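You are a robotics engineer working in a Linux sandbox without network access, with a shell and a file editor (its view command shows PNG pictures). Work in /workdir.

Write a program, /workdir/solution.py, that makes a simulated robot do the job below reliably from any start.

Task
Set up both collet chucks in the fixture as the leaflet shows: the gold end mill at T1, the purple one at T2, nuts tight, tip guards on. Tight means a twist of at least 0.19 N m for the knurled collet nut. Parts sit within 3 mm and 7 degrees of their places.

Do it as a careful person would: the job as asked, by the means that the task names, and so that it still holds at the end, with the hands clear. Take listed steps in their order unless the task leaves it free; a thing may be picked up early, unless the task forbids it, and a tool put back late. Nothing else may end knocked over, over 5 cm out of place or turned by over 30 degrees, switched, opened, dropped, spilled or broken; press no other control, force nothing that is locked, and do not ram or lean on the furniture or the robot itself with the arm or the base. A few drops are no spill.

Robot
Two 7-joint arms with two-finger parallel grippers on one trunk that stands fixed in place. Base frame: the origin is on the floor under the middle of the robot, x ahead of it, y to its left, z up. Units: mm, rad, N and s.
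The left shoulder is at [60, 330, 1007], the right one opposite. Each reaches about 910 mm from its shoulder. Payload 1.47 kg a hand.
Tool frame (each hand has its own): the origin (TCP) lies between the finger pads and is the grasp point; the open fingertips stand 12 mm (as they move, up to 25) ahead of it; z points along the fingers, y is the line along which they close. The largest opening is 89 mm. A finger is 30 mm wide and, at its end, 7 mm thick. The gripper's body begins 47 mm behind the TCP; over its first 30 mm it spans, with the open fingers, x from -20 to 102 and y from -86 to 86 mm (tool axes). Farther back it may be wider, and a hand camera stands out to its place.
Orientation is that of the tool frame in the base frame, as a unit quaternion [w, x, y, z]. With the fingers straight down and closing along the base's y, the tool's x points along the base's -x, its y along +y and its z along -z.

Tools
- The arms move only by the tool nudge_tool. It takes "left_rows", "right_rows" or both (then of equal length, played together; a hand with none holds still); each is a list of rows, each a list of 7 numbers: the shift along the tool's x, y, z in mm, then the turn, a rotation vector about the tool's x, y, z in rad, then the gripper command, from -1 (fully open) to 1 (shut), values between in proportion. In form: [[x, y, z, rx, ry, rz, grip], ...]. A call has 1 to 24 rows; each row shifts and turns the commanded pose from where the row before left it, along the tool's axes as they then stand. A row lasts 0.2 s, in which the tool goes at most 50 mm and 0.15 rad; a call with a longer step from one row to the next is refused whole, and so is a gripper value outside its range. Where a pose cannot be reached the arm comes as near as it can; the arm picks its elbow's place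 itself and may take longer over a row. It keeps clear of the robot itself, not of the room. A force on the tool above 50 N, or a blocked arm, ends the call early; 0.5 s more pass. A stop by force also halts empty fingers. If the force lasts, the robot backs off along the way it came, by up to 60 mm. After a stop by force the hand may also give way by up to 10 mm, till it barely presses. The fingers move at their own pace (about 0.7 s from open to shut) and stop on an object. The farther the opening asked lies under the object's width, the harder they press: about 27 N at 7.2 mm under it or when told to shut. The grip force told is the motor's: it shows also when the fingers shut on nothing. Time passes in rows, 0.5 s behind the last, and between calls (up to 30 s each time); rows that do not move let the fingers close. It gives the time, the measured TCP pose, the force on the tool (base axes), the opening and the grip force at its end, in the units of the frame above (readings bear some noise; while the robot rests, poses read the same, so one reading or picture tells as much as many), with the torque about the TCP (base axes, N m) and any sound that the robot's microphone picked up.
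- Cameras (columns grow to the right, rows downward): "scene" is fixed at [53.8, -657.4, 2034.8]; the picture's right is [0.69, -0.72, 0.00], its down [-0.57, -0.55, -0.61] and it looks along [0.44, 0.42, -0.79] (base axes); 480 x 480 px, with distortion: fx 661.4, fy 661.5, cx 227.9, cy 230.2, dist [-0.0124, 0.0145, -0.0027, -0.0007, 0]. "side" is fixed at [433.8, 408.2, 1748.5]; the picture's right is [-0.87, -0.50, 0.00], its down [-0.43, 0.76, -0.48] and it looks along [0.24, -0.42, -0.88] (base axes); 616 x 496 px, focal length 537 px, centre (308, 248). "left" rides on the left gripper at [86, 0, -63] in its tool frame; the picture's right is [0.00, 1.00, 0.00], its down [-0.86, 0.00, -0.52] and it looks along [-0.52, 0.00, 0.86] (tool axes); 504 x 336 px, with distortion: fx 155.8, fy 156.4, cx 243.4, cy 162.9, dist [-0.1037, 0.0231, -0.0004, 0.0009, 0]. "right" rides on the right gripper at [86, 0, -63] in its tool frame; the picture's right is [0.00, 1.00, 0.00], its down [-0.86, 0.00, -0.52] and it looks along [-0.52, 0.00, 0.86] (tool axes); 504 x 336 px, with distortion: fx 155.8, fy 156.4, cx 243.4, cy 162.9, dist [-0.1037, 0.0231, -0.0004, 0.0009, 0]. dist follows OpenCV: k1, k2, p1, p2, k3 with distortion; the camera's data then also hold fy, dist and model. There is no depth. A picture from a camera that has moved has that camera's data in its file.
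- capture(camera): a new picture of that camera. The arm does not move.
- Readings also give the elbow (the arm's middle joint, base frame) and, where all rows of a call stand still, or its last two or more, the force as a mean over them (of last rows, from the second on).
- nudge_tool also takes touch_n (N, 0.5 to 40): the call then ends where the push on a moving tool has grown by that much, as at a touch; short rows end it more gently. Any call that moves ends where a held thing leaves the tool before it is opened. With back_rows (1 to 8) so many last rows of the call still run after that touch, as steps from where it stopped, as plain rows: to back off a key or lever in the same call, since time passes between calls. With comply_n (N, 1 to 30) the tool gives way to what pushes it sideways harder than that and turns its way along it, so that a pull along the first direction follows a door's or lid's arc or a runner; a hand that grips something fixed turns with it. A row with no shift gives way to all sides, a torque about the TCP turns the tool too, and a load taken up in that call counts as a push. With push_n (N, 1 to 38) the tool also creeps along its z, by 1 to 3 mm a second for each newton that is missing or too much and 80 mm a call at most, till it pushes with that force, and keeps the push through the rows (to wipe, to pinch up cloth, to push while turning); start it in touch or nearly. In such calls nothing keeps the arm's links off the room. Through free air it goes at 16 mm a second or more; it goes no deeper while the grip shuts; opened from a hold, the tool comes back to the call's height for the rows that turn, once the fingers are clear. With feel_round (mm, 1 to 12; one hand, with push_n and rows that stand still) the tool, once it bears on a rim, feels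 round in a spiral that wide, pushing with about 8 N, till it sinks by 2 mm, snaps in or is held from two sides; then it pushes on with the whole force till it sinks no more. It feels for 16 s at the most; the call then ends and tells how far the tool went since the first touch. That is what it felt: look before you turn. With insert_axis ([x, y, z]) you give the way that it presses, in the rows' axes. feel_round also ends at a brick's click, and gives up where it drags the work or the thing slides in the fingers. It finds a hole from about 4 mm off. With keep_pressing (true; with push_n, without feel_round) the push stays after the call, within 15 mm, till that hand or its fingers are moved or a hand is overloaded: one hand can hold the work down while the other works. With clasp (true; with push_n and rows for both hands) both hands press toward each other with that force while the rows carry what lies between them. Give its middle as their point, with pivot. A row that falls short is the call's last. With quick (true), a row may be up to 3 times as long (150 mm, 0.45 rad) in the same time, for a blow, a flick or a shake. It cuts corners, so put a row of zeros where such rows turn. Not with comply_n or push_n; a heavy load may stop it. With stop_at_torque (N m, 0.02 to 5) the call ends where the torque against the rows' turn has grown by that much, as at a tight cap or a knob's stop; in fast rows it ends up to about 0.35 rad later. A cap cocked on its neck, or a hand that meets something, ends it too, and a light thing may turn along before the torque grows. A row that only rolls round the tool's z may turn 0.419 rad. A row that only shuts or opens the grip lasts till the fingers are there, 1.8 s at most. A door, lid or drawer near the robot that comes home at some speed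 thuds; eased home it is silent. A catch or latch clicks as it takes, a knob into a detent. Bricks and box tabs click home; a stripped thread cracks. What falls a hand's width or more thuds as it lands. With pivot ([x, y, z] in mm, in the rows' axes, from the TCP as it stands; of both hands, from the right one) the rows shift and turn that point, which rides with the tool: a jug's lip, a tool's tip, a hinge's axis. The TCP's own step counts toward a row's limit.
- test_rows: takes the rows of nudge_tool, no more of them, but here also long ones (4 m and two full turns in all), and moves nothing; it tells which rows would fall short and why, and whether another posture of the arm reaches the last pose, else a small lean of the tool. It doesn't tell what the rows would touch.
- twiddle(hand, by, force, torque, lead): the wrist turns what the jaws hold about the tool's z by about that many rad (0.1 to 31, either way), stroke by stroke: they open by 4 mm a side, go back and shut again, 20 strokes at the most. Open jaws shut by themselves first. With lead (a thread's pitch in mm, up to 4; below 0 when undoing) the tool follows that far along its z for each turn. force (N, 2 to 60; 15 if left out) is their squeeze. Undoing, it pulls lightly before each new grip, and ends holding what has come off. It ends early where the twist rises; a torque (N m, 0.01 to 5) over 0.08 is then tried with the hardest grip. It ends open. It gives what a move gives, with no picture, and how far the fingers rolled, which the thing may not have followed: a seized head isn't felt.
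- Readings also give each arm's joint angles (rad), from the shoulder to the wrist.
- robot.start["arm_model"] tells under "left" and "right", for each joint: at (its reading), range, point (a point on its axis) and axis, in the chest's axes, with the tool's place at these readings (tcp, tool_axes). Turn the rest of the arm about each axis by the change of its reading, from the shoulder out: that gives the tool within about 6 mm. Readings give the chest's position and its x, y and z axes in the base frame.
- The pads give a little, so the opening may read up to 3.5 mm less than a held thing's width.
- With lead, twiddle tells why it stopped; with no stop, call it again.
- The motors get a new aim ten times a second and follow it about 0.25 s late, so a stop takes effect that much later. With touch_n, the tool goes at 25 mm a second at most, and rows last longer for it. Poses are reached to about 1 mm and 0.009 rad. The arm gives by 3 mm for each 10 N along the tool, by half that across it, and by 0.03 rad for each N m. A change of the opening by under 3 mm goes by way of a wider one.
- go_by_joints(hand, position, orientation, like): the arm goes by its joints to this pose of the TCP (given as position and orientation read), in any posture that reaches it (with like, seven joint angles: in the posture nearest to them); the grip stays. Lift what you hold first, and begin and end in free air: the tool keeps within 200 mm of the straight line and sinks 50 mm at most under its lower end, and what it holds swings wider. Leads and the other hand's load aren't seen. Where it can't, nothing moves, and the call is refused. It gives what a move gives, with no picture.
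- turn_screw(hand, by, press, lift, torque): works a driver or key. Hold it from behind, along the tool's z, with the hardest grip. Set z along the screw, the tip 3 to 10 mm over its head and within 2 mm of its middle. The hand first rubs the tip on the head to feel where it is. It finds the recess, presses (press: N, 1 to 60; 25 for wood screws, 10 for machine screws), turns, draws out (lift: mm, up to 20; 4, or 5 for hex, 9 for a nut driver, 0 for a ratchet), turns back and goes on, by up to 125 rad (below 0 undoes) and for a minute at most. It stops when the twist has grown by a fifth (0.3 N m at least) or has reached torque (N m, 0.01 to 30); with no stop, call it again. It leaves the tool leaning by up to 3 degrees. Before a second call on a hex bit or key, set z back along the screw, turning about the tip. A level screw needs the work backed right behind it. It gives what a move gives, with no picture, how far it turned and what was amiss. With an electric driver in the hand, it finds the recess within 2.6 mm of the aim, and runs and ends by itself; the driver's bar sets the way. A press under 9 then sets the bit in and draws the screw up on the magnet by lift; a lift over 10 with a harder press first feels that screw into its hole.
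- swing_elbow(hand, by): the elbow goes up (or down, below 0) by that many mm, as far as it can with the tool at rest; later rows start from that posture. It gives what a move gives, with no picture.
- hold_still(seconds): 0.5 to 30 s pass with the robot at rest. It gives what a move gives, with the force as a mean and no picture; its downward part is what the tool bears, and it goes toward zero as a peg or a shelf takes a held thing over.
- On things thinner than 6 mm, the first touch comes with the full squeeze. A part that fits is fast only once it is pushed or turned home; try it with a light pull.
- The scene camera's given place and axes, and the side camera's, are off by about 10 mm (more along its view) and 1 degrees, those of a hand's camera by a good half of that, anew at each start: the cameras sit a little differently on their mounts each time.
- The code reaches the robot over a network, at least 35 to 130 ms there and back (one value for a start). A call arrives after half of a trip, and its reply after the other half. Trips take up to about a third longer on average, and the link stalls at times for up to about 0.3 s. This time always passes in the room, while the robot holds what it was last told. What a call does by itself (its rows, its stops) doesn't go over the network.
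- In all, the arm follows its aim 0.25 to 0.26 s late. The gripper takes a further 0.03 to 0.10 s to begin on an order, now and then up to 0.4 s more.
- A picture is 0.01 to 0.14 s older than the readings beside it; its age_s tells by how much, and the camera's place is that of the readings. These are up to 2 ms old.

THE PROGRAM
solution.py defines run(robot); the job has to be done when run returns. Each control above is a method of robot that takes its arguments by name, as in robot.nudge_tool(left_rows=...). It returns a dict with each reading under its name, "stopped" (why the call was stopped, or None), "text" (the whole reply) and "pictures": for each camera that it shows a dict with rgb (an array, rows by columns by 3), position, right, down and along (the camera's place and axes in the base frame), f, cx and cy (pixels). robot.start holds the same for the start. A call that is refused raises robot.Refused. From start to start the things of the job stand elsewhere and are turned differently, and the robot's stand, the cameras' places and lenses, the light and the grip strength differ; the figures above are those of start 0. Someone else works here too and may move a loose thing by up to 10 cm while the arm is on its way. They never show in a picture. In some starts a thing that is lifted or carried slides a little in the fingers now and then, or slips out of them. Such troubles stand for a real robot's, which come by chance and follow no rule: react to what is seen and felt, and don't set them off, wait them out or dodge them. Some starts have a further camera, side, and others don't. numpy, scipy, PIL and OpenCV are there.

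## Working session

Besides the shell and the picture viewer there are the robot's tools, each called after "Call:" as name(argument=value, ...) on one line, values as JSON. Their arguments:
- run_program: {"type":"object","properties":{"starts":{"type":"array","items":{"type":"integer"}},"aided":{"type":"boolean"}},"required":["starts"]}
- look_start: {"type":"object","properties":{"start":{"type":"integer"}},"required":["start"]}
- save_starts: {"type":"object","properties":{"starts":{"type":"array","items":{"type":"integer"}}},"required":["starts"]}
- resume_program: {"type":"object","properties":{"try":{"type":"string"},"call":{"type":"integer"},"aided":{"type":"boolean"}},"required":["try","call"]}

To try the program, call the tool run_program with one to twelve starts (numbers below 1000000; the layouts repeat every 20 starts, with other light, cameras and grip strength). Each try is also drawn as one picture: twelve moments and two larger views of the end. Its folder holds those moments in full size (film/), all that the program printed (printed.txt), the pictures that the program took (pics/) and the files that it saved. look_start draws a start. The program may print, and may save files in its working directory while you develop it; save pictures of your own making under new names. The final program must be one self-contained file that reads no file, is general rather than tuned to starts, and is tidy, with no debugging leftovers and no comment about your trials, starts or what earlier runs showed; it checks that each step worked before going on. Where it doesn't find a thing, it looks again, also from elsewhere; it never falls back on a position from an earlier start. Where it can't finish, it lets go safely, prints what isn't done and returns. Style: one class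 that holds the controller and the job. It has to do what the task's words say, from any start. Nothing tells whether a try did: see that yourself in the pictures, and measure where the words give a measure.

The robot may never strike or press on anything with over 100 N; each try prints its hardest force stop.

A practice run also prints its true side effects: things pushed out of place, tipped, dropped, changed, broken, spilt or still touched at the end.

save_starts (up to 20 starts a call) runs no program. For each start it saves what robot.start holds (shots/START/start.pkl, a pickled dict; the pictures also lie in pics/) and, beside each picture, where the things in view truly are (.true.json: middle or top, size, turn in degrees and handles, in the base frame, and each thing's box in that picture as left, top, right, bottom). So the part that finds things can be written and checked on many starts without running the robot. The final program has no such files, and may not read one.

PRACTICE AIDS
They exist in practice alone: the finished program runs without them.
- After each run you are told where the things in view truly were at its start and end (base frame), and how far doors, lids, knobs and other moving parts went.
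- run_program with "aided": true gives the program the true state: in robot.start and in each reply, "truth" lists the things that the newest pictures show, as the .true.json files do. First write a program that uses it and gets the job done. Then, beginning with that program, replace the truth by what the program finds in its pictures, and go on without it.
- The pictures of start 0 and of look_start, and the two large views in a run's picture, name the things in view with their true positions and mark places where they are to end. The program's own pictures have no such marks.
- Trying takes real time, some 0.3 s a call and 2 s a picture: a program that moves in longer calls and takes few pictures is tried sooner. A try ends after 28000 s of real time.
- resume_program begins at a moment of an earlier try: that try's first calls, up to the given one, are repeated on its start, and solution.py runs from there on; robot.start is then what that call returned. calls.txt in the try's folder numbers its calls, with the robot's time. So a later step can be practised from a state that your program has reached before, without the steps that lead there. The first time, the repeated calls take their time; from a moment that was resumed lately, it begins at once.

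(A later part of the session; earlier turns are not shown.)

```bash
cd /workdir; sed -n 1,440p sol.py
```

```text
"""Sets up the two collet chucks in their fixture, in the order of the leaflet.

The hand cameras are calibrated on the fixture's socket rims, and things are found by fitting coloured
models to the pictures. Each part is lowered by touch and then looked at from two sides. Lengths are in
mm and angles in degrees; a pose is a 4 x 4 matrix, and a thing's pose is that of its foot.
"""
import itertools
from contextlib import suppress
from types import SimpleNamespace as Record

import cv2
import numpy as np
from scipy.optimize import least_squares
from scipy.spatial.transform import Rotation

UP = np.array([0.0, 0.0, 1.0])
OPEN = 89.0
PAD = 10.0
FINGER_HALF_WIDTH = 15.0
CAMERA = np.array([86.0, 0.0, -63.0])
LONGEST_STRETCH = 638.0
SOCKET_SPACING = 120.0
FAINTEST = 0.13
TABLE_GREEN = np.array([100.0, 135.0, 115.0])
COLOURS = ('yellow', 'blue', 'gold', 'purple', 'yellow ring', 'blue ring', 'steel', 'hole', 'dark', 'white', 'bright', 'paper', 'seen')
X, Y, Z, ROLL, PITCH, YAW = range(6)


def frame(position=(0, 0, 0), rotation=np.eye(3)):
    pose = np.eye(4)
    pose[:3, :3], pose[:3, 3] = rotation, position
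    return pose


def spin(degrees, lean=0.0):
    """A turn about z, after which z leans towards the new x."""
    return frame(rotation=Rotation.from_euler('ZY', [degrees, lean], degrees=True).as_matrix())


def lift(height):
    return frame(height * UP)


def apply(pose, points):
    return points @ pose[:3, :3].T + pose[:3, 3]


def wrap(degrees):
    return (degrees + 180) % 360 - 180


def heading(vector):
    return np.degrees(np.arctan2(vector[1], vector[0]))


def step_between(a, b):
    """Shift and rotation vector from pose a to pose b, in the axes of a."""
    step = np.linalg.inv(a) @ b
    return np.r_[step[:3, 3], Rotation.from_matrix(step[:3, :3]).as_rotvec()]


def stepped(pose, step):
    return pose @ frame(step[:3], Rotation.from_rotvec(step[3:]).as_matrix())


def line(start, end, stride, turn=0.14):
    """Poses along the straight way from start to end, at most a stride and a turn (rad) apart."""
    shift, rotation = end[:3, 3] - start[:3, 3], step_between(start, end)[3:]
    count = int(max(1, np.ceil(np.linalg.norm(shift) / stride), np.ceil(np.linalg.norm(rotation) / turn)))
    return [frame(shift * part) @ stepped(start, np.r_[0, 0, 0, rotation * part]) for part in np.arange(1, count + 1) / count]


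def arc(start, centre, degrees, stride, sink=0.0):
    """Poses that swing the start round the upright through a centre, sinking on the way."""
    count = int(np.ceil(abs(degrees) / stride))
    return [frame(centre - UP * sink * part) @ spin(degrees * part) @ frame(-centre) @ start
            for part in np.arange(1, count + 1) / count]


def tool_at(point, azimuth, tilt):
    """Tool pose with the pads at a point; the fingers point down, tilted towards the azimuth."""
    return frame(point) @ spin(azimuth, -tilt) @ np.diag([1, -1, -1, 1]) @ lift(-PAD)


def azimuth_of(tool):
    return heading(tool[:3, 1]) + 90


def soft(value, edge, width):
    return np.clip((value - edge) / width + 0.5, 0, 1)


def hull_of(mask):
    """The convex hull of a mask without its specks, as a mask."""
    hull = np.zeros(mask.shape, np.uint8)
    points = cv2.findNonZero(cv2.erode(mask.astype(np.uint8), np.ones((5, 5), np.uint8)))
    return hull if points is None else cv2.fillConvexPoly(hull, cv2.convexHull(points), 1)


def ring(radius, height, angles=np.arange(20) * np.pi / 10):
    return np.c_[radius * np.cos(angles), radius * np.sin(angles), np.full(len(angles), height, float)]


def box(x, y, z):
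    return np.array(list(itertools.product(x, y, z)), float)


def cone(low, high, low_radius, high_radius, colour, x=0.0):
    return np.vstack([ring(low_radius, low), ring(high_radius, high)]) + (x, 0, 0), colour, 0


def disc(height, radius, facing, colour='hole', x=0.0):
    return ring(radius, height) + (x, 0, 0), colour, facing


def solid(*pieces):
    """A shape of convex pieces, each with its points, its colour and the way along z that it faces, if any."""
    ends = np.cumsum([0] + [len(points) for points, _, _ in pieces])
    return Record(points=np.vstack([points for points, _, _ in pieces]),
                  levels=np.array([points[:, 2].mean() for points, _, _ in pieces]),
                  pieces=[(slice(a, b), COLOURS.index(colour) + 1, facing)
                          for a, b, (_, colour, facing) in zip(ends, ends[1:], pieces)])


def lies(pose):
    return abs(pose[2, 2]) < 0.7


def part_kind(name, body, crown, **figures):
    """Describes a part by its pieces, of which the crown still shows when it is fitted, and by these figures:

    width, grip: the fingers' opening on it and the pads' height over its foot.
    side_grips: such openings and places for when it lies. The first one serves to fit it, the others only to move it.
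    rests: the ways in which it can lie, the level one first, each as its tilt and the height of its middle.
    seat: its foot's height over the socket's rim when it is fitted.
    entry, entered: the heights over the seat where it meets its mate and where it is surely in or on it.
    proof: how well the crown must match a picture to show that it is fitted.
    """
    figures.setdefault('rests', [(90, figures['radius'])])
    return Record(name=name, shape=solid(*body, *crown), crown=solid(*crown), **figures)


def collet(colour, bore):
    return part_kind(colour + ' collet',
                     [disc(0, bore, -1), cone(0, 14, 11.7, 12.3, 'steel'), cone(14, 18, 12.4, 12.4, colour + ' ring'),
                      cone(18, 27, 12.4, 12.7, 'steel')],
                     [cone(27, 33, 12.7, 12.9, 'steel'), cone(33, 36, 10, 9, colour + ' ring'), disc(36, bore, 1)],
                     height=36, radius=13, rests=[(90, 12.5)], width=25.5, grip=36, side_grips=[(25.5, 34), (25.5, 18), (25.5, 3)],
                     seat=26, entry=26, entered=18, proof=0.42)


def end_mill(coating, height, radius):
    return part_kind(coating + ' end mill', [cone(0, height - 24.5, radius, radius, 'steel')],
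                     [cone(height - 24.5, height, radius - 0.4, radius - 0.4, coating)],
                     height=height, radius=radius, width=2 * radius, grip=height - 2,
                     side_grips=[(2 * radius, place) for place in (height - 14, height / 2, 14)],
                     seat=26, entry=36, entered=24, proof=0.45)


def guard(colour, radius, seat):
    return part_kind(colour + ' tip guard', [disc(0, radius - 3, -1)], [cone(0, 25, radius, radius, colour)],
                     height=25, radius=radius, width=2 * radius, grip=27, side_grips=[(2 * radius, 18), (2 * radius, 6)],
                     seat=seat, entry=22, entered=15, proof=0.66)


CHUCK = part_kind('chuck', [cone(0, 15, 5.5, 4, 'dark'), cone(15, 66, 9, 16, 'steel'), cone(66, 84, 25, 25, 'dark'),
                            cone(84, 104, 17.5, 17.5, 'steel')], [cone(104, 118, 17, 17, 'steel'), disc(118, 13.9, 1, 'steel')],
                  height=118, radius=25, rests=[(90, 24.5), (73, 22)], width=34, grip=108,
                  side_grips=[(49, 85), (34, 108), (28.5, 41)],
                  seat=-66, entry=74, entered=20, proof=0.65)
CHUCK.crown = solid(cone(104, 118, 17, 17, 'bright'), disc(118, 13.9, 1, 'steel'))  # Upright, the thread catches the light.
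NUT = part_kind('nut', [disc(0, 17.5, -1, 'steel')], [cone(0, 16, 22.5, 22.5, 'dark'), cone(16, 22, 22.5, 17.5, 'dark'), disc(22, 11, 1)],
                height=22, radius=22.5, width=44, grip=21, side_grips=[(44, 12)],
                seat=46, entry=48, entered=5, proof=0.58)
COLLETS = collet('yellow', 5.3), collet('blue', 6.3)
MILLS = end_mill('gold', 66, 5), end_mill('purple', 73, 6)
GUARDS = guard('yellow', 8.5, 70), guard('blue', 9.5, 77)
PARTS = (CHUCK, CHUCK, NUT, NUT, *COLLETS, *MILLS, *GUARDS)
NUT_PITCH, NUT_TURNS, NUT_TWIST, LEAST_TWIST = 1.5, 3, 0.32, 0.24

# Blocks are the obstacles that a furnishing makes: x, y, half length, half width, rounding, top.
FIXTURE = Record(
    name='fixture', height=84, blocks=[(0, 0, 110, 45, 0, 15), (-60, 0, 0, 0, 33, 84), (60, 0, 0, 0, 33, 84)],
    shape=solid((box((-110, 110), (-45, 45), (0, 14)), 'blue ring', 0), *[
        piece for x in (-60, 60) for piece in (cone(14, 83, 32, 32, 'blue ring', x), cone(83, 84, 32, 32, 'white', x),
                                               disc(84, 17.6, 1, 'steel', x))]))
LABEL = solid(cone(25, 50, 32, 32, 'yellow'))
LEAFLET = Record(
    name='leaflet', colour='white', height=100, holds=(), places=(), proof=1,
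    blocks=[(0, y / 2, 210, 95 - y / 2, 0, min(2 * y + 30, 265)) for y in range(0, 135, 15)],
    shape=solid(*[(np.array([(x + end, y, z) for end in (0, 70) for y, z in ((-95, 0), (39, 265), (95, 0))], float), 'paper', 0)
                  for x in range(-210, 210, 70)]))
CHUCK_STAND = Record(
    name='chuck stand', colour='dark', height=74, holds=(CHUCK,), places=((-45, 0, 8), (45, 0, 8)), proof=0.46,
    blocks=[(0, 0, 85, 38, 0, 74)], shape=solid((box((-85, 85), (-38, 38), (0, 74)), 'dark', 0)))
MILL_STAND = Record(
    name='end mill stand', colour='white', height=30, holds=MILLS, places=((-28, 0, 6), (28, 0, 6)), proof=0.24,
    blocks=[(0, 0, 55, 25, 0, 30)], shape=solid((box((-55, 55), (-25, 25), (0, 30)), 'white', 0)))


class Setback(Exception):
    """A step did not work."""


class ChuckSetter:
    def __init__(self, robot):
        self.robot = robot
        self.state = robot.start
        self.arms = [Record(name=name, side=side, opening=OPEN, parked=False, mount=np.zeros(6), balance=np.ones(3), fixture=None,
                            shoulder=np.add(robot.start['chest position'], robot.start['arm_model'][name]['point'][0]))
                     for name, side in (('left', 1), ('right', -1))]
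        self.furniture = []
        self.loose = []
        self.fitted = []
        self.load = None
        self.surveyed = False
        self.troubles = Setback, robot.Refused

    # ------------------------------------------------------------------ motion

    def reading(self, name):
        return np.array(self.state[self.arm.name + '_' + name])

    def pose(self):
        w, x, y, z = self.reading('orientation')
        return frame(self.reading('position'), Rotation.from_quat([x, y, z, w]).as_matrix())

    def gap(self):
        return float(self.reading('finger_gap'))

    def rows(self, poses):
        grip = 1 - 2 * self.arm.opening / OPEN
        return [[*map(float, step_between(a, b)), grip] for a, b in zip([self.arm.aim, *poses], poses)]

    def play(self, poses, trust=0.4, **options):
        """Runs through the poses and keeps track of the commanded one. Returns why it stopped, if it did."""
        rows, self.arm.parked = self.rows(poses), False
        for first in range(0, len(rows), 24):
            self.state = self.robot.nudge_tool(**{self.arm.name + '_rows': rows[first:first + 24]}, **options)
            if self.state['stopped']:
                self.arm.aim = self.pose()
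                return self.state['stopped']
        self.arm.aim = stepped(poses[-1], trust * step_between(poses[-1], self.pose()))
        return None

    def path(self, waypoints, stride):
        legs = [(start, end) for start, end in zip([self.arm.aim, *waypoints], waypoints) if not np.allclose(start, end)]
        return [pose for start, end in legs for pose in line(start, end, stride)] + [waypoints[-1]]

    def go(self, *waypoints, stride=40.0, trust=0.6, **options):
        """A move that nothing should stop. A small miss at its end is made good once."""
        for tolerated in (20, 0):
            stopped = self.play(self.path(waypoints, stride), trust, **options)
            miss = np.linalg.norm(step_between(waypoints[-1], self.pose()) * (1, 1, 1, 100, 100, 100))
            if miss < 6 and not stopped:
                return
            self.arm.aim, waypoints = self.pose(), waypoints[-1:]
            if stopped or miss > tolerated:
                raise Setback(stopped or 'the arm fell short')

    def touch(self, end, force, stride=2.5):
        """Creeps towards a pose until the hand meets that force."""
        stopped = self.play(line(self.arm.aim, end, stride), trust=0, touch_n=force)
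        self.check_load()
        return stopped

    def set_opening(self, opening):
        self.arm.opening = float(min(opening, OPEN))
        self.play([self.arm.aim], trust=0)

    def home_pose(self):
        return tool_at(self.arm.shoulder + (400, 0, -10), 0, 20)

    def go_by_joints(self, pose, wrist=0.9):
        """Goes to a pose in the plain posture: elbow up, camera on the far side of the hand, the wrist bent by about so much."""
        x, y, z, w = map(float, Rotation.from_matrix(pose[:3, :3]).as_quat())
        like = [-self.arm.side * float(np.radians(self.bearing(pose[:3, 3]))), 0, 0, 2.3, 0, wrist, 0]
        self.state = self.robot.go_by_joints(hand=self.arm.name, position=pose[:3, 3].tolist(), orientation=[w, x, y, z], like=like)
        self.arm.aim, self.arm.parked = self.pose(), False

    def go_home(self):
        self.go_by_joints(self.home_pose())
        self.arm.parked = True

    def park(self):
        if not self.arm.parked:
            self.bend_wrist(self.home_pose())
            self.play(self.path(self.route(self.home_pose()), 45))
            self.go_home()

    def use(self, arm):
        """Makes an arm the working one, in an untwisted posture and with the other out of its way."""
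        joints = self.reading('joint angles')
        if arm is not self.arm or abs(joints[2]) > 0.9 or abs(joints[4]) > 1.4:
            self.park()
        self.arm = arm

    def use_nearest(self, point):
        self.use(min(self.arms, key=lambda arm: np.linalg.norm(point - arm.shoulder)))

    def in_reach(self, waypoints):
        return 'fall short' not in self.robot.test_rows(**{self.arm.name + '_rows': self.rows(waypoints)})['text']

    # --------------------------------------------------------------- clearance

    @property
    def table(self):
        return self.arm.fixture[2, 3]

    @staticmethod
    def finger_geometry(gap):
        """How far ahead of the TCP the fingertips are at an opening, and the y and z of the outer knuckles."""
        return (np.interp(gap, [0, 45, 70, OPEN], [25, 23, 18, 12]),
                np.interp(gap, [0, 50, OPEN], [55, 75, 86]), np.interp(gap, [0, 50, OPEN], [-43, -55, -73]))

    def hand_points(self, gap):
        """Points on the outline of the gripper, its camera and the wrist, in the tool frame."""
        tip, knuckle_y, knuckle_z = self.finger_geometry(gap)
        fingers = [(x, side * (gap / 2 + y), tip - back) for side in (-1, 1) for x in (-15, -7.5, 0, 7.5, 15)
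                   for y, back in ((0, 0), (7, 0), (7, 8), (13, 15), (13, 28), (14, 42), (22, 55))]
        links = [(x, side * (knuckle_y - inward), knuckle_z + z) for side in (-1, 1) for x in (-10, 10)
                 for inward, z in ((0, 0), (12, 12), (15, -15))]
        body = [(x * half, y, z) for z, half in ((-47, 22), (-70, 28), (-100, 33), (-145, 38))
                for x in (-1, 0, 1) for y in (-52, -26, 0, 26, 52)]
        camera = [(x, y, z) for y in (-14, 0, 14)
                  for x, z in ((95, -57), (108, -76), (73, -72), (84, -64), (88, -95), (55, -100))]
        wrist = [ring(48, z, np.arange(12) * np.pi / 6) for z in (-165, -200, -240, -280)]
        return np.vstack([fingers, links, body, camera, *wrist, box([-56], (-18, 0, 18), (-70, -95, -120)),
                          box([-125], (-45, 0, 45), (-210, -250, -290))])

    def outline(self):
        """Points on the hand as it is now and on what it holds."""
        points = [self.hand_points(self.gap())]
        if self.load:
            kind = self.load.kind
            points += [apply(self.load.hold, ring(kind.radius, z)[::2]) for z in np.linspace(0, kind.height, 4)]
        return np.vstack(points)

    def obstacles(self, without=None):
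        """All that stands on the table, as columns: x, y, heading, half length, half width, rounding, top."""
        columns = [(*apply(thing.pose, np.array([x, y, 0]))[:2], heading(thing.pose[:3, 0]), *size, self.table + top)
                   for thing in self.furniture for x, y, *size, top in thing.kind.blocks]
        for part in self.loose + self.fitted:
            if part is not without and part is not self.load:
                axis, half, radius = part.pose[:3, 2], part.kind.height / 2, part.kind.radius
                centre, level = part.pose[:3, 3] + axis * half, np.hypot(*axis[:2])
                columns.append((*centre[:2], heading(axis), level * half, 0, radius, centre[2] + abs(axis[2]) * half + level * radius))
        return np.array(columns)

    @staticmethod
    def clearance(points, columns):
        x, y, angle, length, width, rounding, top = columns.T[:, :, None]
        cos, sin = np.cos(np.radians(angle)), np.sin(np.radians(angle))
        dx, dy = points[:, 0] - x, points[:, 1] - y
        along, across = np.abs(dx * cos + dy * sin) - length, np.abs(dy * cos - dx * sin) - width
        beside = np.hypot(np.maximum(along, 0), np.maximum(across, 0)) + np.minimum(np.maximum(along, across), 0) - rounding
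        above = points[:, 2] - top
        return np.where((beside > 0) & (above > 0), np.hypot(beside, above), np.maximum(beside, above)).min()

    def headroom(self, poses, points, margin=18.0):
        """How far the poses have to be raised for the points to clear the table and all that is on it."""
        swept, columns = np.vstack([apply(pose, points) for pose in poses]), self.obstacles()
        rise = max(self.table + margin - swept[:, 2].min(), 0)
        while self.clearance(swept + rise * UP, columns) < margin:
            rise += 6
        return rise

    def raised(self, pose, gap=OPEN):
        return lift(self.headroom([pose], self.hand_points(gap))) @ pose

    def route(self, end):
        """Waypoints that lead up, across at the lowest height that clears everything, and down. The wrist turns the way that it can."""
        start = self.arm.aim
        corners = [lift(max(start[2, 3], end[2, 3]) - pose[2, 3]) @ pose for pose in (start, end)]
        turn = self.swivel(self.arm, end) - self.swivel(self.arm, start)
        if abs(turn) > 150:
            corners.insert(1, arc(corners[0], corners[0][:3, 3], turn / 2, 180)[0])
        swept = [pose for a, b in zip([corners[0], *corners], corners) for pose in line(a, b, 12.0, 0.1)]
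        return [*(lift(self.headroom(swept, self.outline())) @ corners), end]

    def points_ahead(self, pose):
        return (spin(self.bearing(pose[:3, 3]))[:3, 0] @ pose[:3, 2]) > np.sin(np.radians(50))

    def bend_wrist(self, end):
        """Changes between fingers that point down and ahead, if the end needs it. Rows would twist the wrist as it straightens."""
        ahead = [pose for pose in (self.arm.aim, end) if self.points_ahead(pose)]
        if len(ahead) == 1:
            azimuth = self.bearing(ahead[0][:3, 3])
            point = np.r_[apply(ahead[0], -110 * UP)[:2], self.table + 225]
            stages = [(tool_at(point, azimuth, 22), 0.4), (tool_at(point, azimuth, 70), -0.9)]
            (first, _), second = stages if ahead[0] is end else stages[::-1]
            self.go(*self.route(first), stride=30)
            self.go_by_joints(*second)

    def travel(self, end):
        self.bend_wrist(end)
        self.go(*self.route(end), stride=30 if self.load else 45, trust=0.7)
        self.check_load()

    # ------------------------------------------------------------------ vision

    def look(self):
        """A picture from the working hand's camera, with its colours balanced on the green table."""
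        arm = self.arm
        picture = self.robot.capture(camera=arm.name)['pictures'][arm.name]
        rgb = picture['rgb'].astype(np.float32)
        green = (rgb[..., 1] > 1.12 * rgb[..., 0]) & (rgb[..., 1] > 1.02 * rgb[..., 2]) & (rgb[..., 1] > 40)
        if green.sum() > 3000:
            arm.balance = TABLE_GREEN / np.median(rgb[green], axis=0)
        u, _, vt = np.linalg.svd(np.array([picture['right'], picture['down'], picture['along']], float).T)
        view = Record(arm=arm, camera=frame(picture['position'], u @ vt), dist=np.array(picture.get('dist', np.zeros(5)), float),
                      matrix=np.array([[picture['f'], 0, picture['cx']], [0, picture.get('fy', picture['f']), picture['cy']], [0, 0, 1]]),
                      rgb=cv2.GaussianBlur(rgb * arm.balance.astype(np.float32), (0, 0), 0.5))
        self.mark_hand(view)
        self.read_colours(view)
        return view

    @staticmethod
    def project(view, points, mount=None):
        """The pixels at which points show. Beyond the picture's corners the lens model is carried on in a straight line."""
        camera = stepped(view.camera, view.arm.mount if mount is None else mount)
        local = (points - camera[:3, 3]) @ camera[:3, :3]
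        flat = local[:, :2] / np.maximum(local[:, 2:], 1.0)
        beyond = np.maximum(np.linalg.norm(flat, axis=1, keepdims=True) / 2, 1)
        x, y = (flat / beyond).T
        k1, k2, p1, p2, k3 = view.dist
        r2 = x * x + y * y
        radial = 1 + r2 * (k1 + r2 * (k2 + r2 * k3))
        bent = np.c_[x * radial + 2 * p1 * x * y + p2 * (r2 + 2 * x * x), y * radial + p1 * (r2 + 2 * y * y) + 2 * p2 * x * y]
        return bent * np.minimum(beyond, 6) * view.matrix.diagonal()[:2] + view.matrix[:2, 2]

    @staticmethod
    def on_level(view, pixels, height):
        """Where the rays through the pixels meet a level."""
        camera = stepped(view.camera, view.arm.mount)
        flat = cv2.undistortPointsIter(np.array(pixels, float).reshape(-1, 1, 2), view.matrix, view.dist, None, None,
                                       (cv2.TERM_CRITERIA_COUNT, 30, 0)).reshape(-1, 2)
        rays = np.c_[flat, np.ones(len(flat))] @ camera[:3, :3].T
        return camera[:3, 3] + rays * ((height - camera[2, 3]) / np.minimum(rays[:, 2:], -1e-3))
```

```bash
cd /workdir; sed -n 440,880p sol.py
```

```text
        return camera[:3, 3] + rays * ((height - camera[2, 3]) / np.minimum(rays[:, 2:], -1e-3))

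    def mark_hand(self, view):
        """Marks where the hand leaves the picture open."""
        inner = self.gap() / 2
        tip, knuckle_y, knuckle_z = self.finger_geometry(self.gap())
        finger = [box((-15, 15), (inner, inner + 7), (tip, tip - 16)), box((-15, 15), (inner, inner + 13), (tip - 15, tip - 45)),
                  np.vstack([box((-14, 14), (inner, inner + 20), (tip - 42, tip - 65)),
                             box((-12, 12), (knuckle_y, inner), (knuckle_z, -75))])]
        hidden = np.zeros(view.rgb.shape[:2], np.uint8)
        for points in [box((-22, 24), (-54, 54), (-46, -52))] + [piece * (1, side, 1) for piece in finger for side in (-1, 1)]:
            cv2.fillConvexPoly(hidden, cv2.convexHull(self.project(view, apply(self.pose(), points)).round().astype(np.int32)), 1)
        view.open = 1.0 - cv2.dilate(hidden, np.ones((3, 3), np.uint8)).astype(np.float32)

    @staticmethod
    def read_colours(view):
        """Notes how much each pixel looks like a thing and like each colour, and where the bench is."""
        r, g, b = cv2.split(view.rgb)
        total = r + g + b + 30
        green, warm, light = (2 * g - r - b) / total, (r - b) / total, (r + g + b) / 350
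        thing = 1 - soft(green, 0.085, 0.07) * soft(-warm, -0.04, 0.08) * soft(warm, -0.12, 0.06) * soft(light, 0.4, 0.2)
        purple = soft(0.5 * warm - green, 0.03, 0.08)
        yellow, blue = soft(warm, 0.11, 0.16), soft(-warm - 0.5 * green, 0.12, 0.16) * (1 - purple)
        plain = thing * (1 - yellow) * (1 - blue) * (1 - purple)
        likeness = {
            'yellow': 2 * yellow - 1, 'blue': 2 * blue - 1,
            'gold': 0.3 * thing + 1.3 * yellow - 0.35, 'purple': 0.3 * thing + 1.3 * purple - 0.35,
            'yellow ring': 0.6 * thing + 1.2 * soft(warm, 0.1, 0.18) - 0.8,
            'blue ring': 0.6 * thing + 1.2 * soft(-warm - 0.5 * green, 0.06, 0.14) * (1 - purple) - 0.8,
            'steel': 0.3 * thing + 0.6 * plain - 0.3, 'hole': 1.2 * soft(-light, -0.75, 0.5) - 0.6,
            'dark': 2 * plain * soft(-light, -1.05, 0.5) - 1, 'white': 2 * plain * soft(light, 0.8, 0.5) - 1,
            'bright': plain * (0.3 + 1.4 * soft(light, 0.75, 0.4)) - 0.7,
            'paper': thing * (1 + soft(light, 0.8, 0.5)) - 1, 'seen': np.ones_like(thing)}
        view.thing, view.bench, view.shade = thing, hull_of(thing < 0.3) * view.open, np.log(total / 3)
        view.likeness = np.dstack([likeness[colour] for colour in COLOURS])

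    def paint(self, view, shape, pose, canvas, corner=(0, 0), zoom=1.0):
        """Draws a shape at a pose, each piece with the number of its colour, the far ones first."""
        eye = (view.camera[:3, 3] - pose[:3, 3]) @ pose[:3, 2]
        pixels = ((self.project(view, apply(pose, shape.points)) - corner + 0.5) * zoom * 16 - 8).astype(np.int32)
        for k in np.argsort(-np.abs(shape.levels - eye)):
            rows, colour, facing = shape.pieces[k]
            if facing * (eye - shape.levels[k]) >= 0:
                cv2.fillConvexPoly(canvas, cv2.convexHull(pixels[rows]), colour, cv2.LINE_8, 4)
        return canvas

    def unexplained(self, view, known):
        """The part of the bench in a picture that no known thing covers."""
        covered = np.zeros(view.bench.shape, np.uint8)
        for thing in known:
            self.paint(view, thing.kind.shape, thing.pose, covered)
        return view.bench * (covered == 0)

    def matcher(self, views, shape, pose, slack, known=None):
        """A function that tells how well the shape fits the pictures at poses near this one: score and area seen.

        With a list of known things, only the bench between them counts.
        """
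        windows = []
        for view in views:
            pixels = self.project(view, (apply(pose, shape.points[::3])[:, None] + box(*[(-slack, slack)] * 3)).reshape(-1, 3))
            low, high = np.clip([pixels.min(0) - 2, pixels.max(0) + 3], 0, view.open.shape[::-1]).astype(int)
            if min(high - low) > 4:
                zoom, crop = max(1, min(4, int(150 / max(high - low)))), np.s_[low[1]:high[1], low[0]:high[0]]
                counts = view.open if known is None else self.unexplained(view, known)
                maps = [cv2.resize(plane * counts[crop] / zoom ** 2, None, fx=zoom, fy=zoom)
                        for plane in np.moveaxis(view.likeness[crop], 2, 0)]
                windows.append((view, low, zoom, np.array([0 * maps[0], *maps])))

        def match(trial):
            score = area = 0.0
            for view, corner, zoom, maps in windows:
                colours = self.paint(view, shape, trial, np.zeros(maps.shape[1:], np.uint8), corner, zoom).ravel()
                inside, flat = np.flatnonzero(colours), maps.reshape(len(maps), -1)
                score += flat[colours[inside], inside].sum()
                area += flat[-1, inside].sum()
            return score, area
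        return match

    @staticmethod
    def climb(measure, shape, pose, free, first, last):
        """Moves a shape along the free axes, in strides from first to last, as long as a measure of its pose grows."""
        middle = shape.points.mean(0)
        lever = np.linalg.norm(shape.points - middle, axis=1).max()
        best, stride = measure(pose), first
        while stride >= last:
            improved = False
            for axis in free:
                for step in np.outer((stride, -stride), np.eye(6)[axis]):
                    centre = apply(pose, middle)
                    trial = stepped(frame(centre), step / (1, 1, 1, lever, lever, lever)) @ frame(-centre) @ pose
                    value = measure(trial)
                    if value > best:
                        pose, best, improved = trial, value, True
                        break
            stride /= 1 if improved else 2
        return pose

    def fit_shape(self, views, shape, pose, free, first=4.0, last=0.2, known=None):
        """The pose near this one at which the shape's colours fit the pictures best."""
        match = self.matcher(views, shape, pose, 3 * first, known)
        pose = self.climb(lambda trial: match(trial)[0], shape, pose, free, first, last)
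        score, area = match(pose)
        return Record(pose=pose, score=score, area=area, quality=score / (area + 5))

    def outline_contrast(self, views, shape, pose):
        """How clearly a convex shape is darker than its surroundings all along its outline, from -1 to 1."""
        contrasts = []
        for view in views:
            corners = cv2.convexHull(self.project(view, apply(pose, shape.points)).astype(np.float32))[:, 0]
            sides = np.roll(corners, -1, axis=0) - corners
            lengths = np.linalg.norm(sides, axis=1) + 1e-6
            outward = 1.2 * np.c_[sides[:, 1], -sides[:, 0]] / lengths[:, None]
            pixels = corners + sides * np.float32([1 / 6, 1 / 2, 5 / 6])[:, None, None]
            outside, inside = [cv2.remap(view.shade, np.float32(pixels + way * outward), None, cv2.INTER_LINEAR) for way in (1, -1)]
            contrasts.append(np.average(np.clip((outside - inside) / 0.6, -1, 1).mean(0), weights=lengths))
        return np.mean(contrasts)

    def shades(self, view, points, shifts):
        """The picture's shade at the points, in one row for each shift of them."""
        pixels = self.project(view, (points + shifts[:, None]).reshape(-1, 3)).astype(np.float32).reshape(len(shifts), -1, 2)
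        return cv2.remap(view.shade, pixels, None, cv2.INTER_LINEAR)

    def hole_contrast(self, views, shape, pose, shifts):
        """For each shift of the pose, how clearly the shape's holes are darker than their rims, from -1 to 1."""
        contrasts = []
        for view, (rows, _, facing) in itertools.product(views, shape.pieces):
            circle = apply(pose, shape.points[rows])
            centre = circle.mean(0)
            if facing * (view.camera[:3, 3] - centre) @ pose[:3, 2] > 0:
                outward = 1.2 * (circle - centre) / np.linalg.norm(circle[0] - centre)
                rim, hole = self.shades(view, circle + outward, shifts), self.shades(view, circle - outward, shifts)
                contrasts.append(np.clip((rim - hole) / 0.15, -1, 1).mean(1))
        return np.mean(contrasts, axis=0) if contrasts else np.zeros(len(shifts))

    def openness(self, views, kind, pose):
        """Above 0 where the upper end of a part is shaded unevenly like a bore, below 0 where it is flat, 0 where it is not seen."""
        face = apply(pose, np.vstack([ring(kind.radius * share, kind.height) for share in (0.2, 0.45, 0.65)]))
        shifts, evidence = box(*[np.arange(-2, 2.1, 0.5)] * 3), 0.0
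        for view in views:
            sight = view.camera[:3, 3] - face.mean(0)
            if sight @ pose[:3, 2] > 0.25 * np.linalg.norm(sight):
                evidence += self.shades(view, face, shifts).std(1).min() - 0.11
        return evidence

    def spots(self, view, colour, height, known, least):
        """Where the three largest unexplained patches of a colour lie, if they are at that height."""
        mask = (view.likeness[..., COLOURS.index(colour)] > 0) & (self.unexplained(view, known) > 0)
        _, _, stats, centres = cv2.connectedComponentsWithStats(
            cv2.erode(mask.astype(np.uint8), np.ones((2, 2), np.uint8)), connectivity=4)
        order = [k for k in 1 + np.argsort(-stats[1:, cv2.CC_STAT_AREA])[:3] if stats[k, cv2.CC_STAT_AREA] >= least]
        return self.on_level(view, centres[order], height) if order else np.zeros((0, 3))

    # ------------------------------------------------------------- calibration

    def find_fixture(self, views):
        """The fixture's rough pose, from its blue plate as the two cameras see it."""
        sight_lines = [[(view.camera[:3, 3], point) for point in self.spots(view, 'blue', 0, (), 30)] for view in views]
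        found = []
        for (eye_a, a), (eye_b, b) in itertools.product(*sight_lines):
            (s, t), *_ = np.linalg.lstsq(np.c_[a - eye_a, eye_b - b], eye_b - eye_a, rcond=None)
            point = eye_a + s * (a - eye_a)
            if np.linalg.norm(point - eye_b - t * (b - eye_b)) < 40 and s > 0.1:
                found += [self.fit_shape(views, FIXTURE.shape, frame(point - 20 * UP) @ spin(angle), (X, Y, Z, YAW), 16, 0.5, ())
                          for angle in (0, 45, 90, 135)]
        best = max(found, key=lambda sighting: sighting.score, default=None)
        return best.pose if best and best.quality > 0.2 else None

    @staticmethod
    def rims(fixture):
        """Points on the inner and outer rims of both sockets, clear of the keys, with their tangents."""
        angles = np.radians(np.r_[np.arange(32, 149, 4), np.arange(212, 329, 4)])
        points = [ring(radius, FIXTURE.height, angles) + (side * SOCKET_SPACING / 2, 0, 0)
                  for side in (1, -1) for radius in (32.2, 17.6)]
        tangents = [ring(way, 0, angles + np.pi / 2) for way in (-1, 1, -1, 1)]
        return apply(fixture, np.vstack(points)), np.vstack(tangents) @ fixture[:3, :3].T

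    def edges(self, view, points, tangents, window):
        """The strongest bright-to-dark edge across each point: its pixel, the normal there, and whether it is usable."""
        pixels = self.project(view, points)
        along = self.project(view, points + 0.1 * tangents) - pixels
        normals = np.c_[along[:, 1], -along[:, 0]] / (np.linalg.norm(along, axis=1)[:, None] + 1e-9)
        offsets = np.arange(-window - 0.5, window + 0.51, 0.25)
        samples = (pixels[:, None] + normals[:, None] * offsets[:, None]).astype(np.float32)
        profile = cv2.remap(view.rgb, samples, None, cv2.INTER_CUBIC)
        change, offsets = profile[:, 4:] - profile[:, :-4], offsets[2:-2]
        contrast = np.linalg.norm(change, axis=2) * (change[..., 0] < 0)
        best = np.argmax(contrast * np.exp(-(offsets / window) ** 2 / 3), axis=1)
        near = np.abs(offsets - offsets[best][:, None]) < 0.8
        weights = near * np.maximum(contrast - 0.7 * contrast[np.arange(len(best)), best][:, None], 0) + 1e-9
        found = pixels + normals * ((weights @ offsets) / weights.sum(1))[:, None]
        usable = cv2.remap(view.open, pixels[None].astype(np.float32), None, cv2.INTER_LINEAR)[0] > 0.9
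        return found, normals, usable & (contrast.max(1) > 8)

    def fit_rims(self, views, level_known=False):
        """Fits the fixture's pose and the camera's true seat on the hand to the socket rims. Returns the share that fits."""
        arm = self.arm
        for window in (9, 7, 5, 4, 3, 2, 2, 1.5, 1.5):
            found = [self.edges(view, *self.rims(arm.fixture), window) for view in views]

            def misses(values):
                points = self.rims(arm.fixture @ frame(values[:3]) @ spin(values[3]))[0]
                pixels = np.concatenate([((self.project(view, points[ok], values[4:]) - edge[ok]) * normals[ok]).sum(1)
                                         for view, (edge, normals, ok) in zip(views, found)])
                damped = np.sign(pixels) * np.sqrt(np.log1p((pixels / max(0.3, window / 5)) ** 2))
                return np.r_[damped, values[4:7] / 3, values[7:] / 0.005, values[2] * 100 * level_known]

            result = least_squares(misses, np.r_[np.zeros(4), arm.mount], x_scale='jac', max_nfev=12)
            arm.fixture, arm.mount = arm.fixture @ frame(result.x[:3]) @ spin(result.x[3]), result.x[4:]
        return np.mean(np.abs(result.fun) < 1)

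    def feel_level(self):
        """Corrects the fixture's height by touching the nearer socket's rim with the shut fingertips."""
        socket = min((self.socket(station)[:3, 3] for station in (0, 1)), key=lambda point: np.linalg.norm(point - self.arm.shoulder))
        azimuth = heading(self.arm.fixture[:3, 1] * np.sign(self.arm.fixture[0, 1]))
        edge = np.array([-FINGER_HALF_WIDTH, 0, self.finger_geometry(0)[0]])
        pose = tool_at(socket, azimuth, 26)
        pose = frame(socket + spin(azimuth)[:3, 0] * -25 - apply(pose, edge)) @ pose
        self.set_opening(0)
        self.travel(lift(35) @ pose)
        self.go(lift(20) @ pose, stride=6)
        if not self.touch(lift(-28) @ pose, 3, stride=1):
            raise Setback('the socket could not be felt')
        self.arm.fixture = lift(apply(self.pose(), edge)[2] - socket[2]) @ self.arm.fixture
        self.withdraw()

    def calibrate(self):
        """Measures the fixture from several sides, and turns its frame so that x points to T1 with its yellow label."""
        arm, views = self.arm, []
        for height in (180, 200):
            rim = arm.fixture[:3, 3] + FIXTURE.height * UP
            for turn, back, aside in ((-50, 25, 0), (-15, 30, 90), (0, 130, 0), (20, 30, -90), (55, 25, 0)):
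                self.travel(self.viewpoint(rim, (-back, -arm.side * aside, height), 31, arm.side * turn))
                views.append(self.look())
            arm.fixture = self.fit_shape(views, FIXTURE.shape, arm.fixture, (X, Y, Z, YAW), 8, 0.5).pose
            if self.fit_rims(views) > 0.5:
                break
        else:
            raise Setback('the sockets could not be measured')
        self.feel_level()
        self.fit_rims(views, level_known=True)
        feet = [lift(-FIXTURE.height) @ self.socket(station) for station in (0, 1)]
        yellow = [sum(self.matcher(views, LABEL, foot, 0)(foot)) for foot in feet]
        if yellow[1] > yellow[0]:
            arm.fixture = arm.fixture @ spin(180)

    def get_bearings(self):
        for self.arm in self.arms:
            self.go_home()
        for shift in ((0, 0, 0), (60, -100, 30), (0, 60, 80)):
            views = []
            for self.arm in self.arms:
                self.go(frame(np.multiply(shift, (1, self.arm.side, 1))) @ self.home_pose())
                views.append(self.look())
                self.go_home()
            fixture = self.find_fixture(views)
            if fixture is not None:
                break
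        else:
            raise Setback('the fixture was not found')
        for arm in self.arms:
            arm.fixture = fixture
        self.furniture = [Record(kind=FIXTURE, pose=fixture)]
        for arm in self.arms[::-1]:
            self.use(arm)
            self.calibrate()
        self.furniture[0].pose = self.arm.fixture

    # ------------------------------------------------------------------ survey

    def bearing(self, point, arm=None):
        return heading(point - (arm or self.arm).shoulder)

    def viewpoint(self, point, offset, tilt, turn=0.0):
        """A tool pose whose camera is at an offset from a point: ahead, to the left and up, as the hand faces. Or nearer, to be in reach."""
        azimuth = self.bearing(point) + turn
        pose = tool_at(point, azimuth, tilt)
        pose[:3, 3] = point + spin(azimuth)[:3, :3] @ offset - pose[:3, :3] @ CAMERA
        while self.stretch(self.arm, self.raised(pose)) > LONGEST_STRETCH:
            pose[:3, 3] -= 10 * spin(self.bearing(pose[:3, 3]))[:3, 0]
        return self.raised(pose)

    def survey(self, turn=0.0):
        """Looks over the whole bench with both hands, and finds the stands and the loose parts anew."""
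        views = []
        for arm in sorted(self.arms, key=lambda arm: arm is not self.arm):
            self.use(arm)
            for back, aside in ((40, 90), (120, 260)):
                self.travel(self.viewpoint(arm.fixture[:3, 3] + (-back, arm.side * aside, 0), (0, 0, 320), 26, turn))
                views.append(self.look())
        self.take_stock(views)
        self.surveyed = True

    def take_stock(self, views):
        """Finds the furnishings and the parts in them, then explains what is left over, trying first the places known so far."""
        earlier = [part for part in self.loose if part.support == 'table']
        del self.furniture[1:]
        self.loose = [part for part in self.loose if part.support == 'station']
        for kind in (LEAFLET, CHUCK_STAND, MILL_STAND):
            self.find_furnishing(views, kind)
        for stand in self.furniture[1:]:
            self.accept([self.in_stand(views, kind, stand.pose @ frame(place))
                         for place in stand.kind.places for kind in stand.kind.holds], stand.kind.proof)
        while self.missing():
            known, kinds = self.known(), {kind.name: kind for kind in self.missing()}.values()
            guesses = [(kind, point, 3.0 if kind is CHUCK else 1.0) for point in self.leftovers(views) for kind in kinds]
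            guesses += [(part.kind, self.middle(part), 1.6) for part in earlier if part.kind in kinds]
            sightings = [self.on_table(self.best_views(views, point, known), kind, point, known) for kind, point, _ in guesses]
            for sighting, (_, _, odds) in zip(sightings, guesses):
                sighting.score *= odds
            if not self.accept(sightings, FAINTEST):
                break

    def known(self, without=None):
        return [thing for thing in self.furniture + self.loose + self.fitted if thing is not without]

    def missing(self):
        kinds = list(PARTS)
        for part in self.loose + self.fitted:
            kinds.remove(part.kind)
        return kinds

    def find_furnishing(self, views, kind):
        known = self.known()
        points = [point for view in views for point in self.spots(view, kind.colour, self.table + kind.height / 2, known, 150)]
        points = [point for k, point in enumerate(points) if all(np.linalg.norm(point - other) > 40 for other in points[:k])]
        found = [self.fit_shape(views, kind.shape, frame(point - UP * kind.height / 2) @ spin(angle), (X, Y, YAW), 16, 4, known)
                 for point in points for angle in ((-135, -90, -45) if kind is LEAFLET else (0, 45, 90, 135))]
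        best = max(found, key=lambda sighting: sighting.score, default=None)
        if best and best.quality > 0.3:
            self.furniture.append(Record(kind=kind, pose=self.fit_shape(views, kind.shape, best.pose, (X, Y, YAW), 2, 0.25, known).pose))

    def leftovers(self, views):
        """Places on the table where the views agree on something that is not known yet."""
        xs, ys = np.arange(-300, 240, 3.0), np.arange(-600, 600, 3.0)
        grid = box(xs, ys, [0]) + self.arm.fixture[:3, 3]

        def votes(masks, height):
            pixels = [self.project(view, grid + height * UP).astype(np.float32).reshape(len(xs), len(ys), 2) for view in views]
            return sum(cv2.remap(mask, where, None, cv2.INTER_LINEAR) for mask, where in zip(masks, pixels))

        clear = [cv2.erode(self.unexplained(view, self.known()), np.ones((3, 3), np.uint8)) for view in views]
        weight = 0
        for height in (58, 33, 18, 5):
            seen, filled = votes(clear, height), votes([mask * view.thing for mask, view in zip(clear, views)], height)
            weight = np.maximum(weight, filled * (filled > 0.7 * seen) * (seen > (0.9 if height < 10 else 1.9)))
        table = cv2.erode(hull_of(votes([view.bench * (1 - view.thing) for view in views], 0) > 0.7), np.ones((7, 7), np.uint8))
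        count, labels = cv2.connectedComponents(cv2.morphologyEx(table * (weight > 0), cv2.MORPH_OPEN, np.ones((2, 2), np.uint8)))
        patches = sorted((weight.ravel() * (labels.ravel() == k) for k in range(1, count)), key=np.sum, reverse=True)
        points, columns = [np.average(grid, 0, patch) + 5 * UP for patch in patches if patch.sum() > 8], self.obstacles()
        return [point for point in points if self.clearance(point[None], columns) > 3][:14]

    def best_views(self, views, point, known=()):
        """The two nearest views in which a point is not hidden."""
        def rank(view):
            pixel = self.project(view, point[None])[None].astype(np.float32)
            hidden = cv2.remap(self.unexplained(view, known), pixel, None, cv2.INTER_LINEAR)[0, 0] < 0.5
            return hidden, np.linalg.norm(view.camera[:3, 3] - point)
        return sorted(views, key=rank)[:2]

    def in_stand(self, views, kind, pose):
        found = self.fit_shape(self.best_views(views, apply(pose, UP * kind.height)), kind.crown, pose, (X, Y), 2)
        return Record(kind=kind, support='stand', **vars(found))

    def on_table(self, views, kind, point, known):
        """The best fit of a kind of part near a point on the table: lying or standing on an end that can bear it."""
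        spot = frame((*point[:2], self.table))
        starts = [(spot, (X, Y), 1.05)] + [(self.flipped(spot, kind), (X, Y), 1.0)] * (kind not in MILLS)
        for rest in kind.rests:
            lying = [self.lying_at(spot @ spin(angle) @ frame((along * kind.height, 0, 0)), kind, 0, rest)
                     for angle in range(0, 360, 20) for along in (-0.15, 0, 0.15)]
            lying.sort(key=self.matcher(views, kind.shape, lying[0], 0.7 * kind.height, known), reverse=True)
            opposite = next(pose for pose in lying if pose[:2, 2] @ lying[0][:2, 2] < 0)
            starts += [(pose, (X, Y, YAW), 0.96) for pose in (lying[0], opposite)]
        fits = [(self.fit_shape(views, self.telling_shape(kind, pose), pose, free, max(4, kind.height / 15), 0.5, known), odds)
                for pose, free, odds in starts]
        return Record(kind=kind, support='table', **vars(max(fits, key=lambda fit: fit[0].score * fit[1])[0]))

    @staticmethod
    def telling_shape(kind, pose):
        """What to look for of a part on the table. An upright shank mirrors the table, and hardly shows."""
        return kind.crown if kind in MILLS and not lies(pose) else kind.shape

    @staticmethod
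    def lying_at(spot, kind, azimuth, rest=None):
        lean, height = rest or kind.rests[0]
        return spot @ lift(height) @ spin(azimuth, lean) @ lift(-kind.height / 2)

    @staticmethod
    def flipped(pose, kind):
        return pose @ lift(kind.height) @ spin(0, 180)

    def accept(self, sightings, quality):
        """Takes the best sightings as the parts that are missing, one for each place. Returns whether there were any."""
        before = len(self.loose)
        for sighting in sorted(sightings, key=lambda sighting: -sighting.score):
            apart = all(np.linalg.norm((self.middle(sighting) - self.middle(part))[:2]) > self.spread(sighting) + self.spread(part)
                        for part in self.loose[before:])
            if apart and sighting.kind in self.missing() and self.convincing(sighting, quality):
                self.loose.append(sighting)
        return len(self.loose) > before

    @staticmethod
    def middle(part):
        return apply(part.pose, UP * part.kind.height / 2)

    @staticmethod
    def spread(part):
        """How far a part reaches from its middle, seen from above."""
        return max(part.kind.radius, lies(part.pose) * part.kind.height / 2)

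    @staticmethod
    def convincing(sighting, quality=FAINTEST):
        return sighting.area > 20 and sighting.quality > quality

    def look_from(self, point, direction):
        """A close picture of a point, from its far side (direction 0), its left (90) or its right (-90)."""
        ahead, aside, _ = spin(direction)[:3, 0]
        tilt = np.clip(np.linalg.norm((point - self.arm.shoulder)[:2]) / 10 - 46, 6, 30)
        back = 115 * np.tan(np.radians(tilt - 13)) * abs(aside)
        self.travel(self.viewpoint(point, (95 * ahead - back, 95 * aside, 115), tilt, 6 * aside))
        return self.look()

    def look_round(self, point):
        return [self.look_from(point, 90 * side) for side in (self.arm.side, -self.arm.side)]

    def examine(self, part):
        """Looks closely how a part stands or lies on the table; one that lies is looked at from one end too."""
        kind, point, known = part.kind, self.middle(part), self.known(without=part)
        self.use_nearest(point)
        views = self.look_round(point)
        found = self.on_table(views, kind, point, known)
        direction = wrap(2 * (heading(found.pose[:3, 2]) - self.bearing(point))) / 2
        if self.convincing(found) and lies(found.pose) and abs(direction) < 55:
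            views.append(self.look_from(self.middle(found), direction))
            found = self.on_table(views, kind, self.middle(found), known)
        if not self.convincing(found):
            raise Setback('the %s is no longer where it was' % kind.name)
        part.pose = self.nut_pose(views, self.middle(found)) if kind is NUT else found.pose
        if kind in GUARDS:
            part.pose = min(found.pose, self.flipped(found.pose, kind), key=lambda pose: self.openness(views, kind, pose))
```

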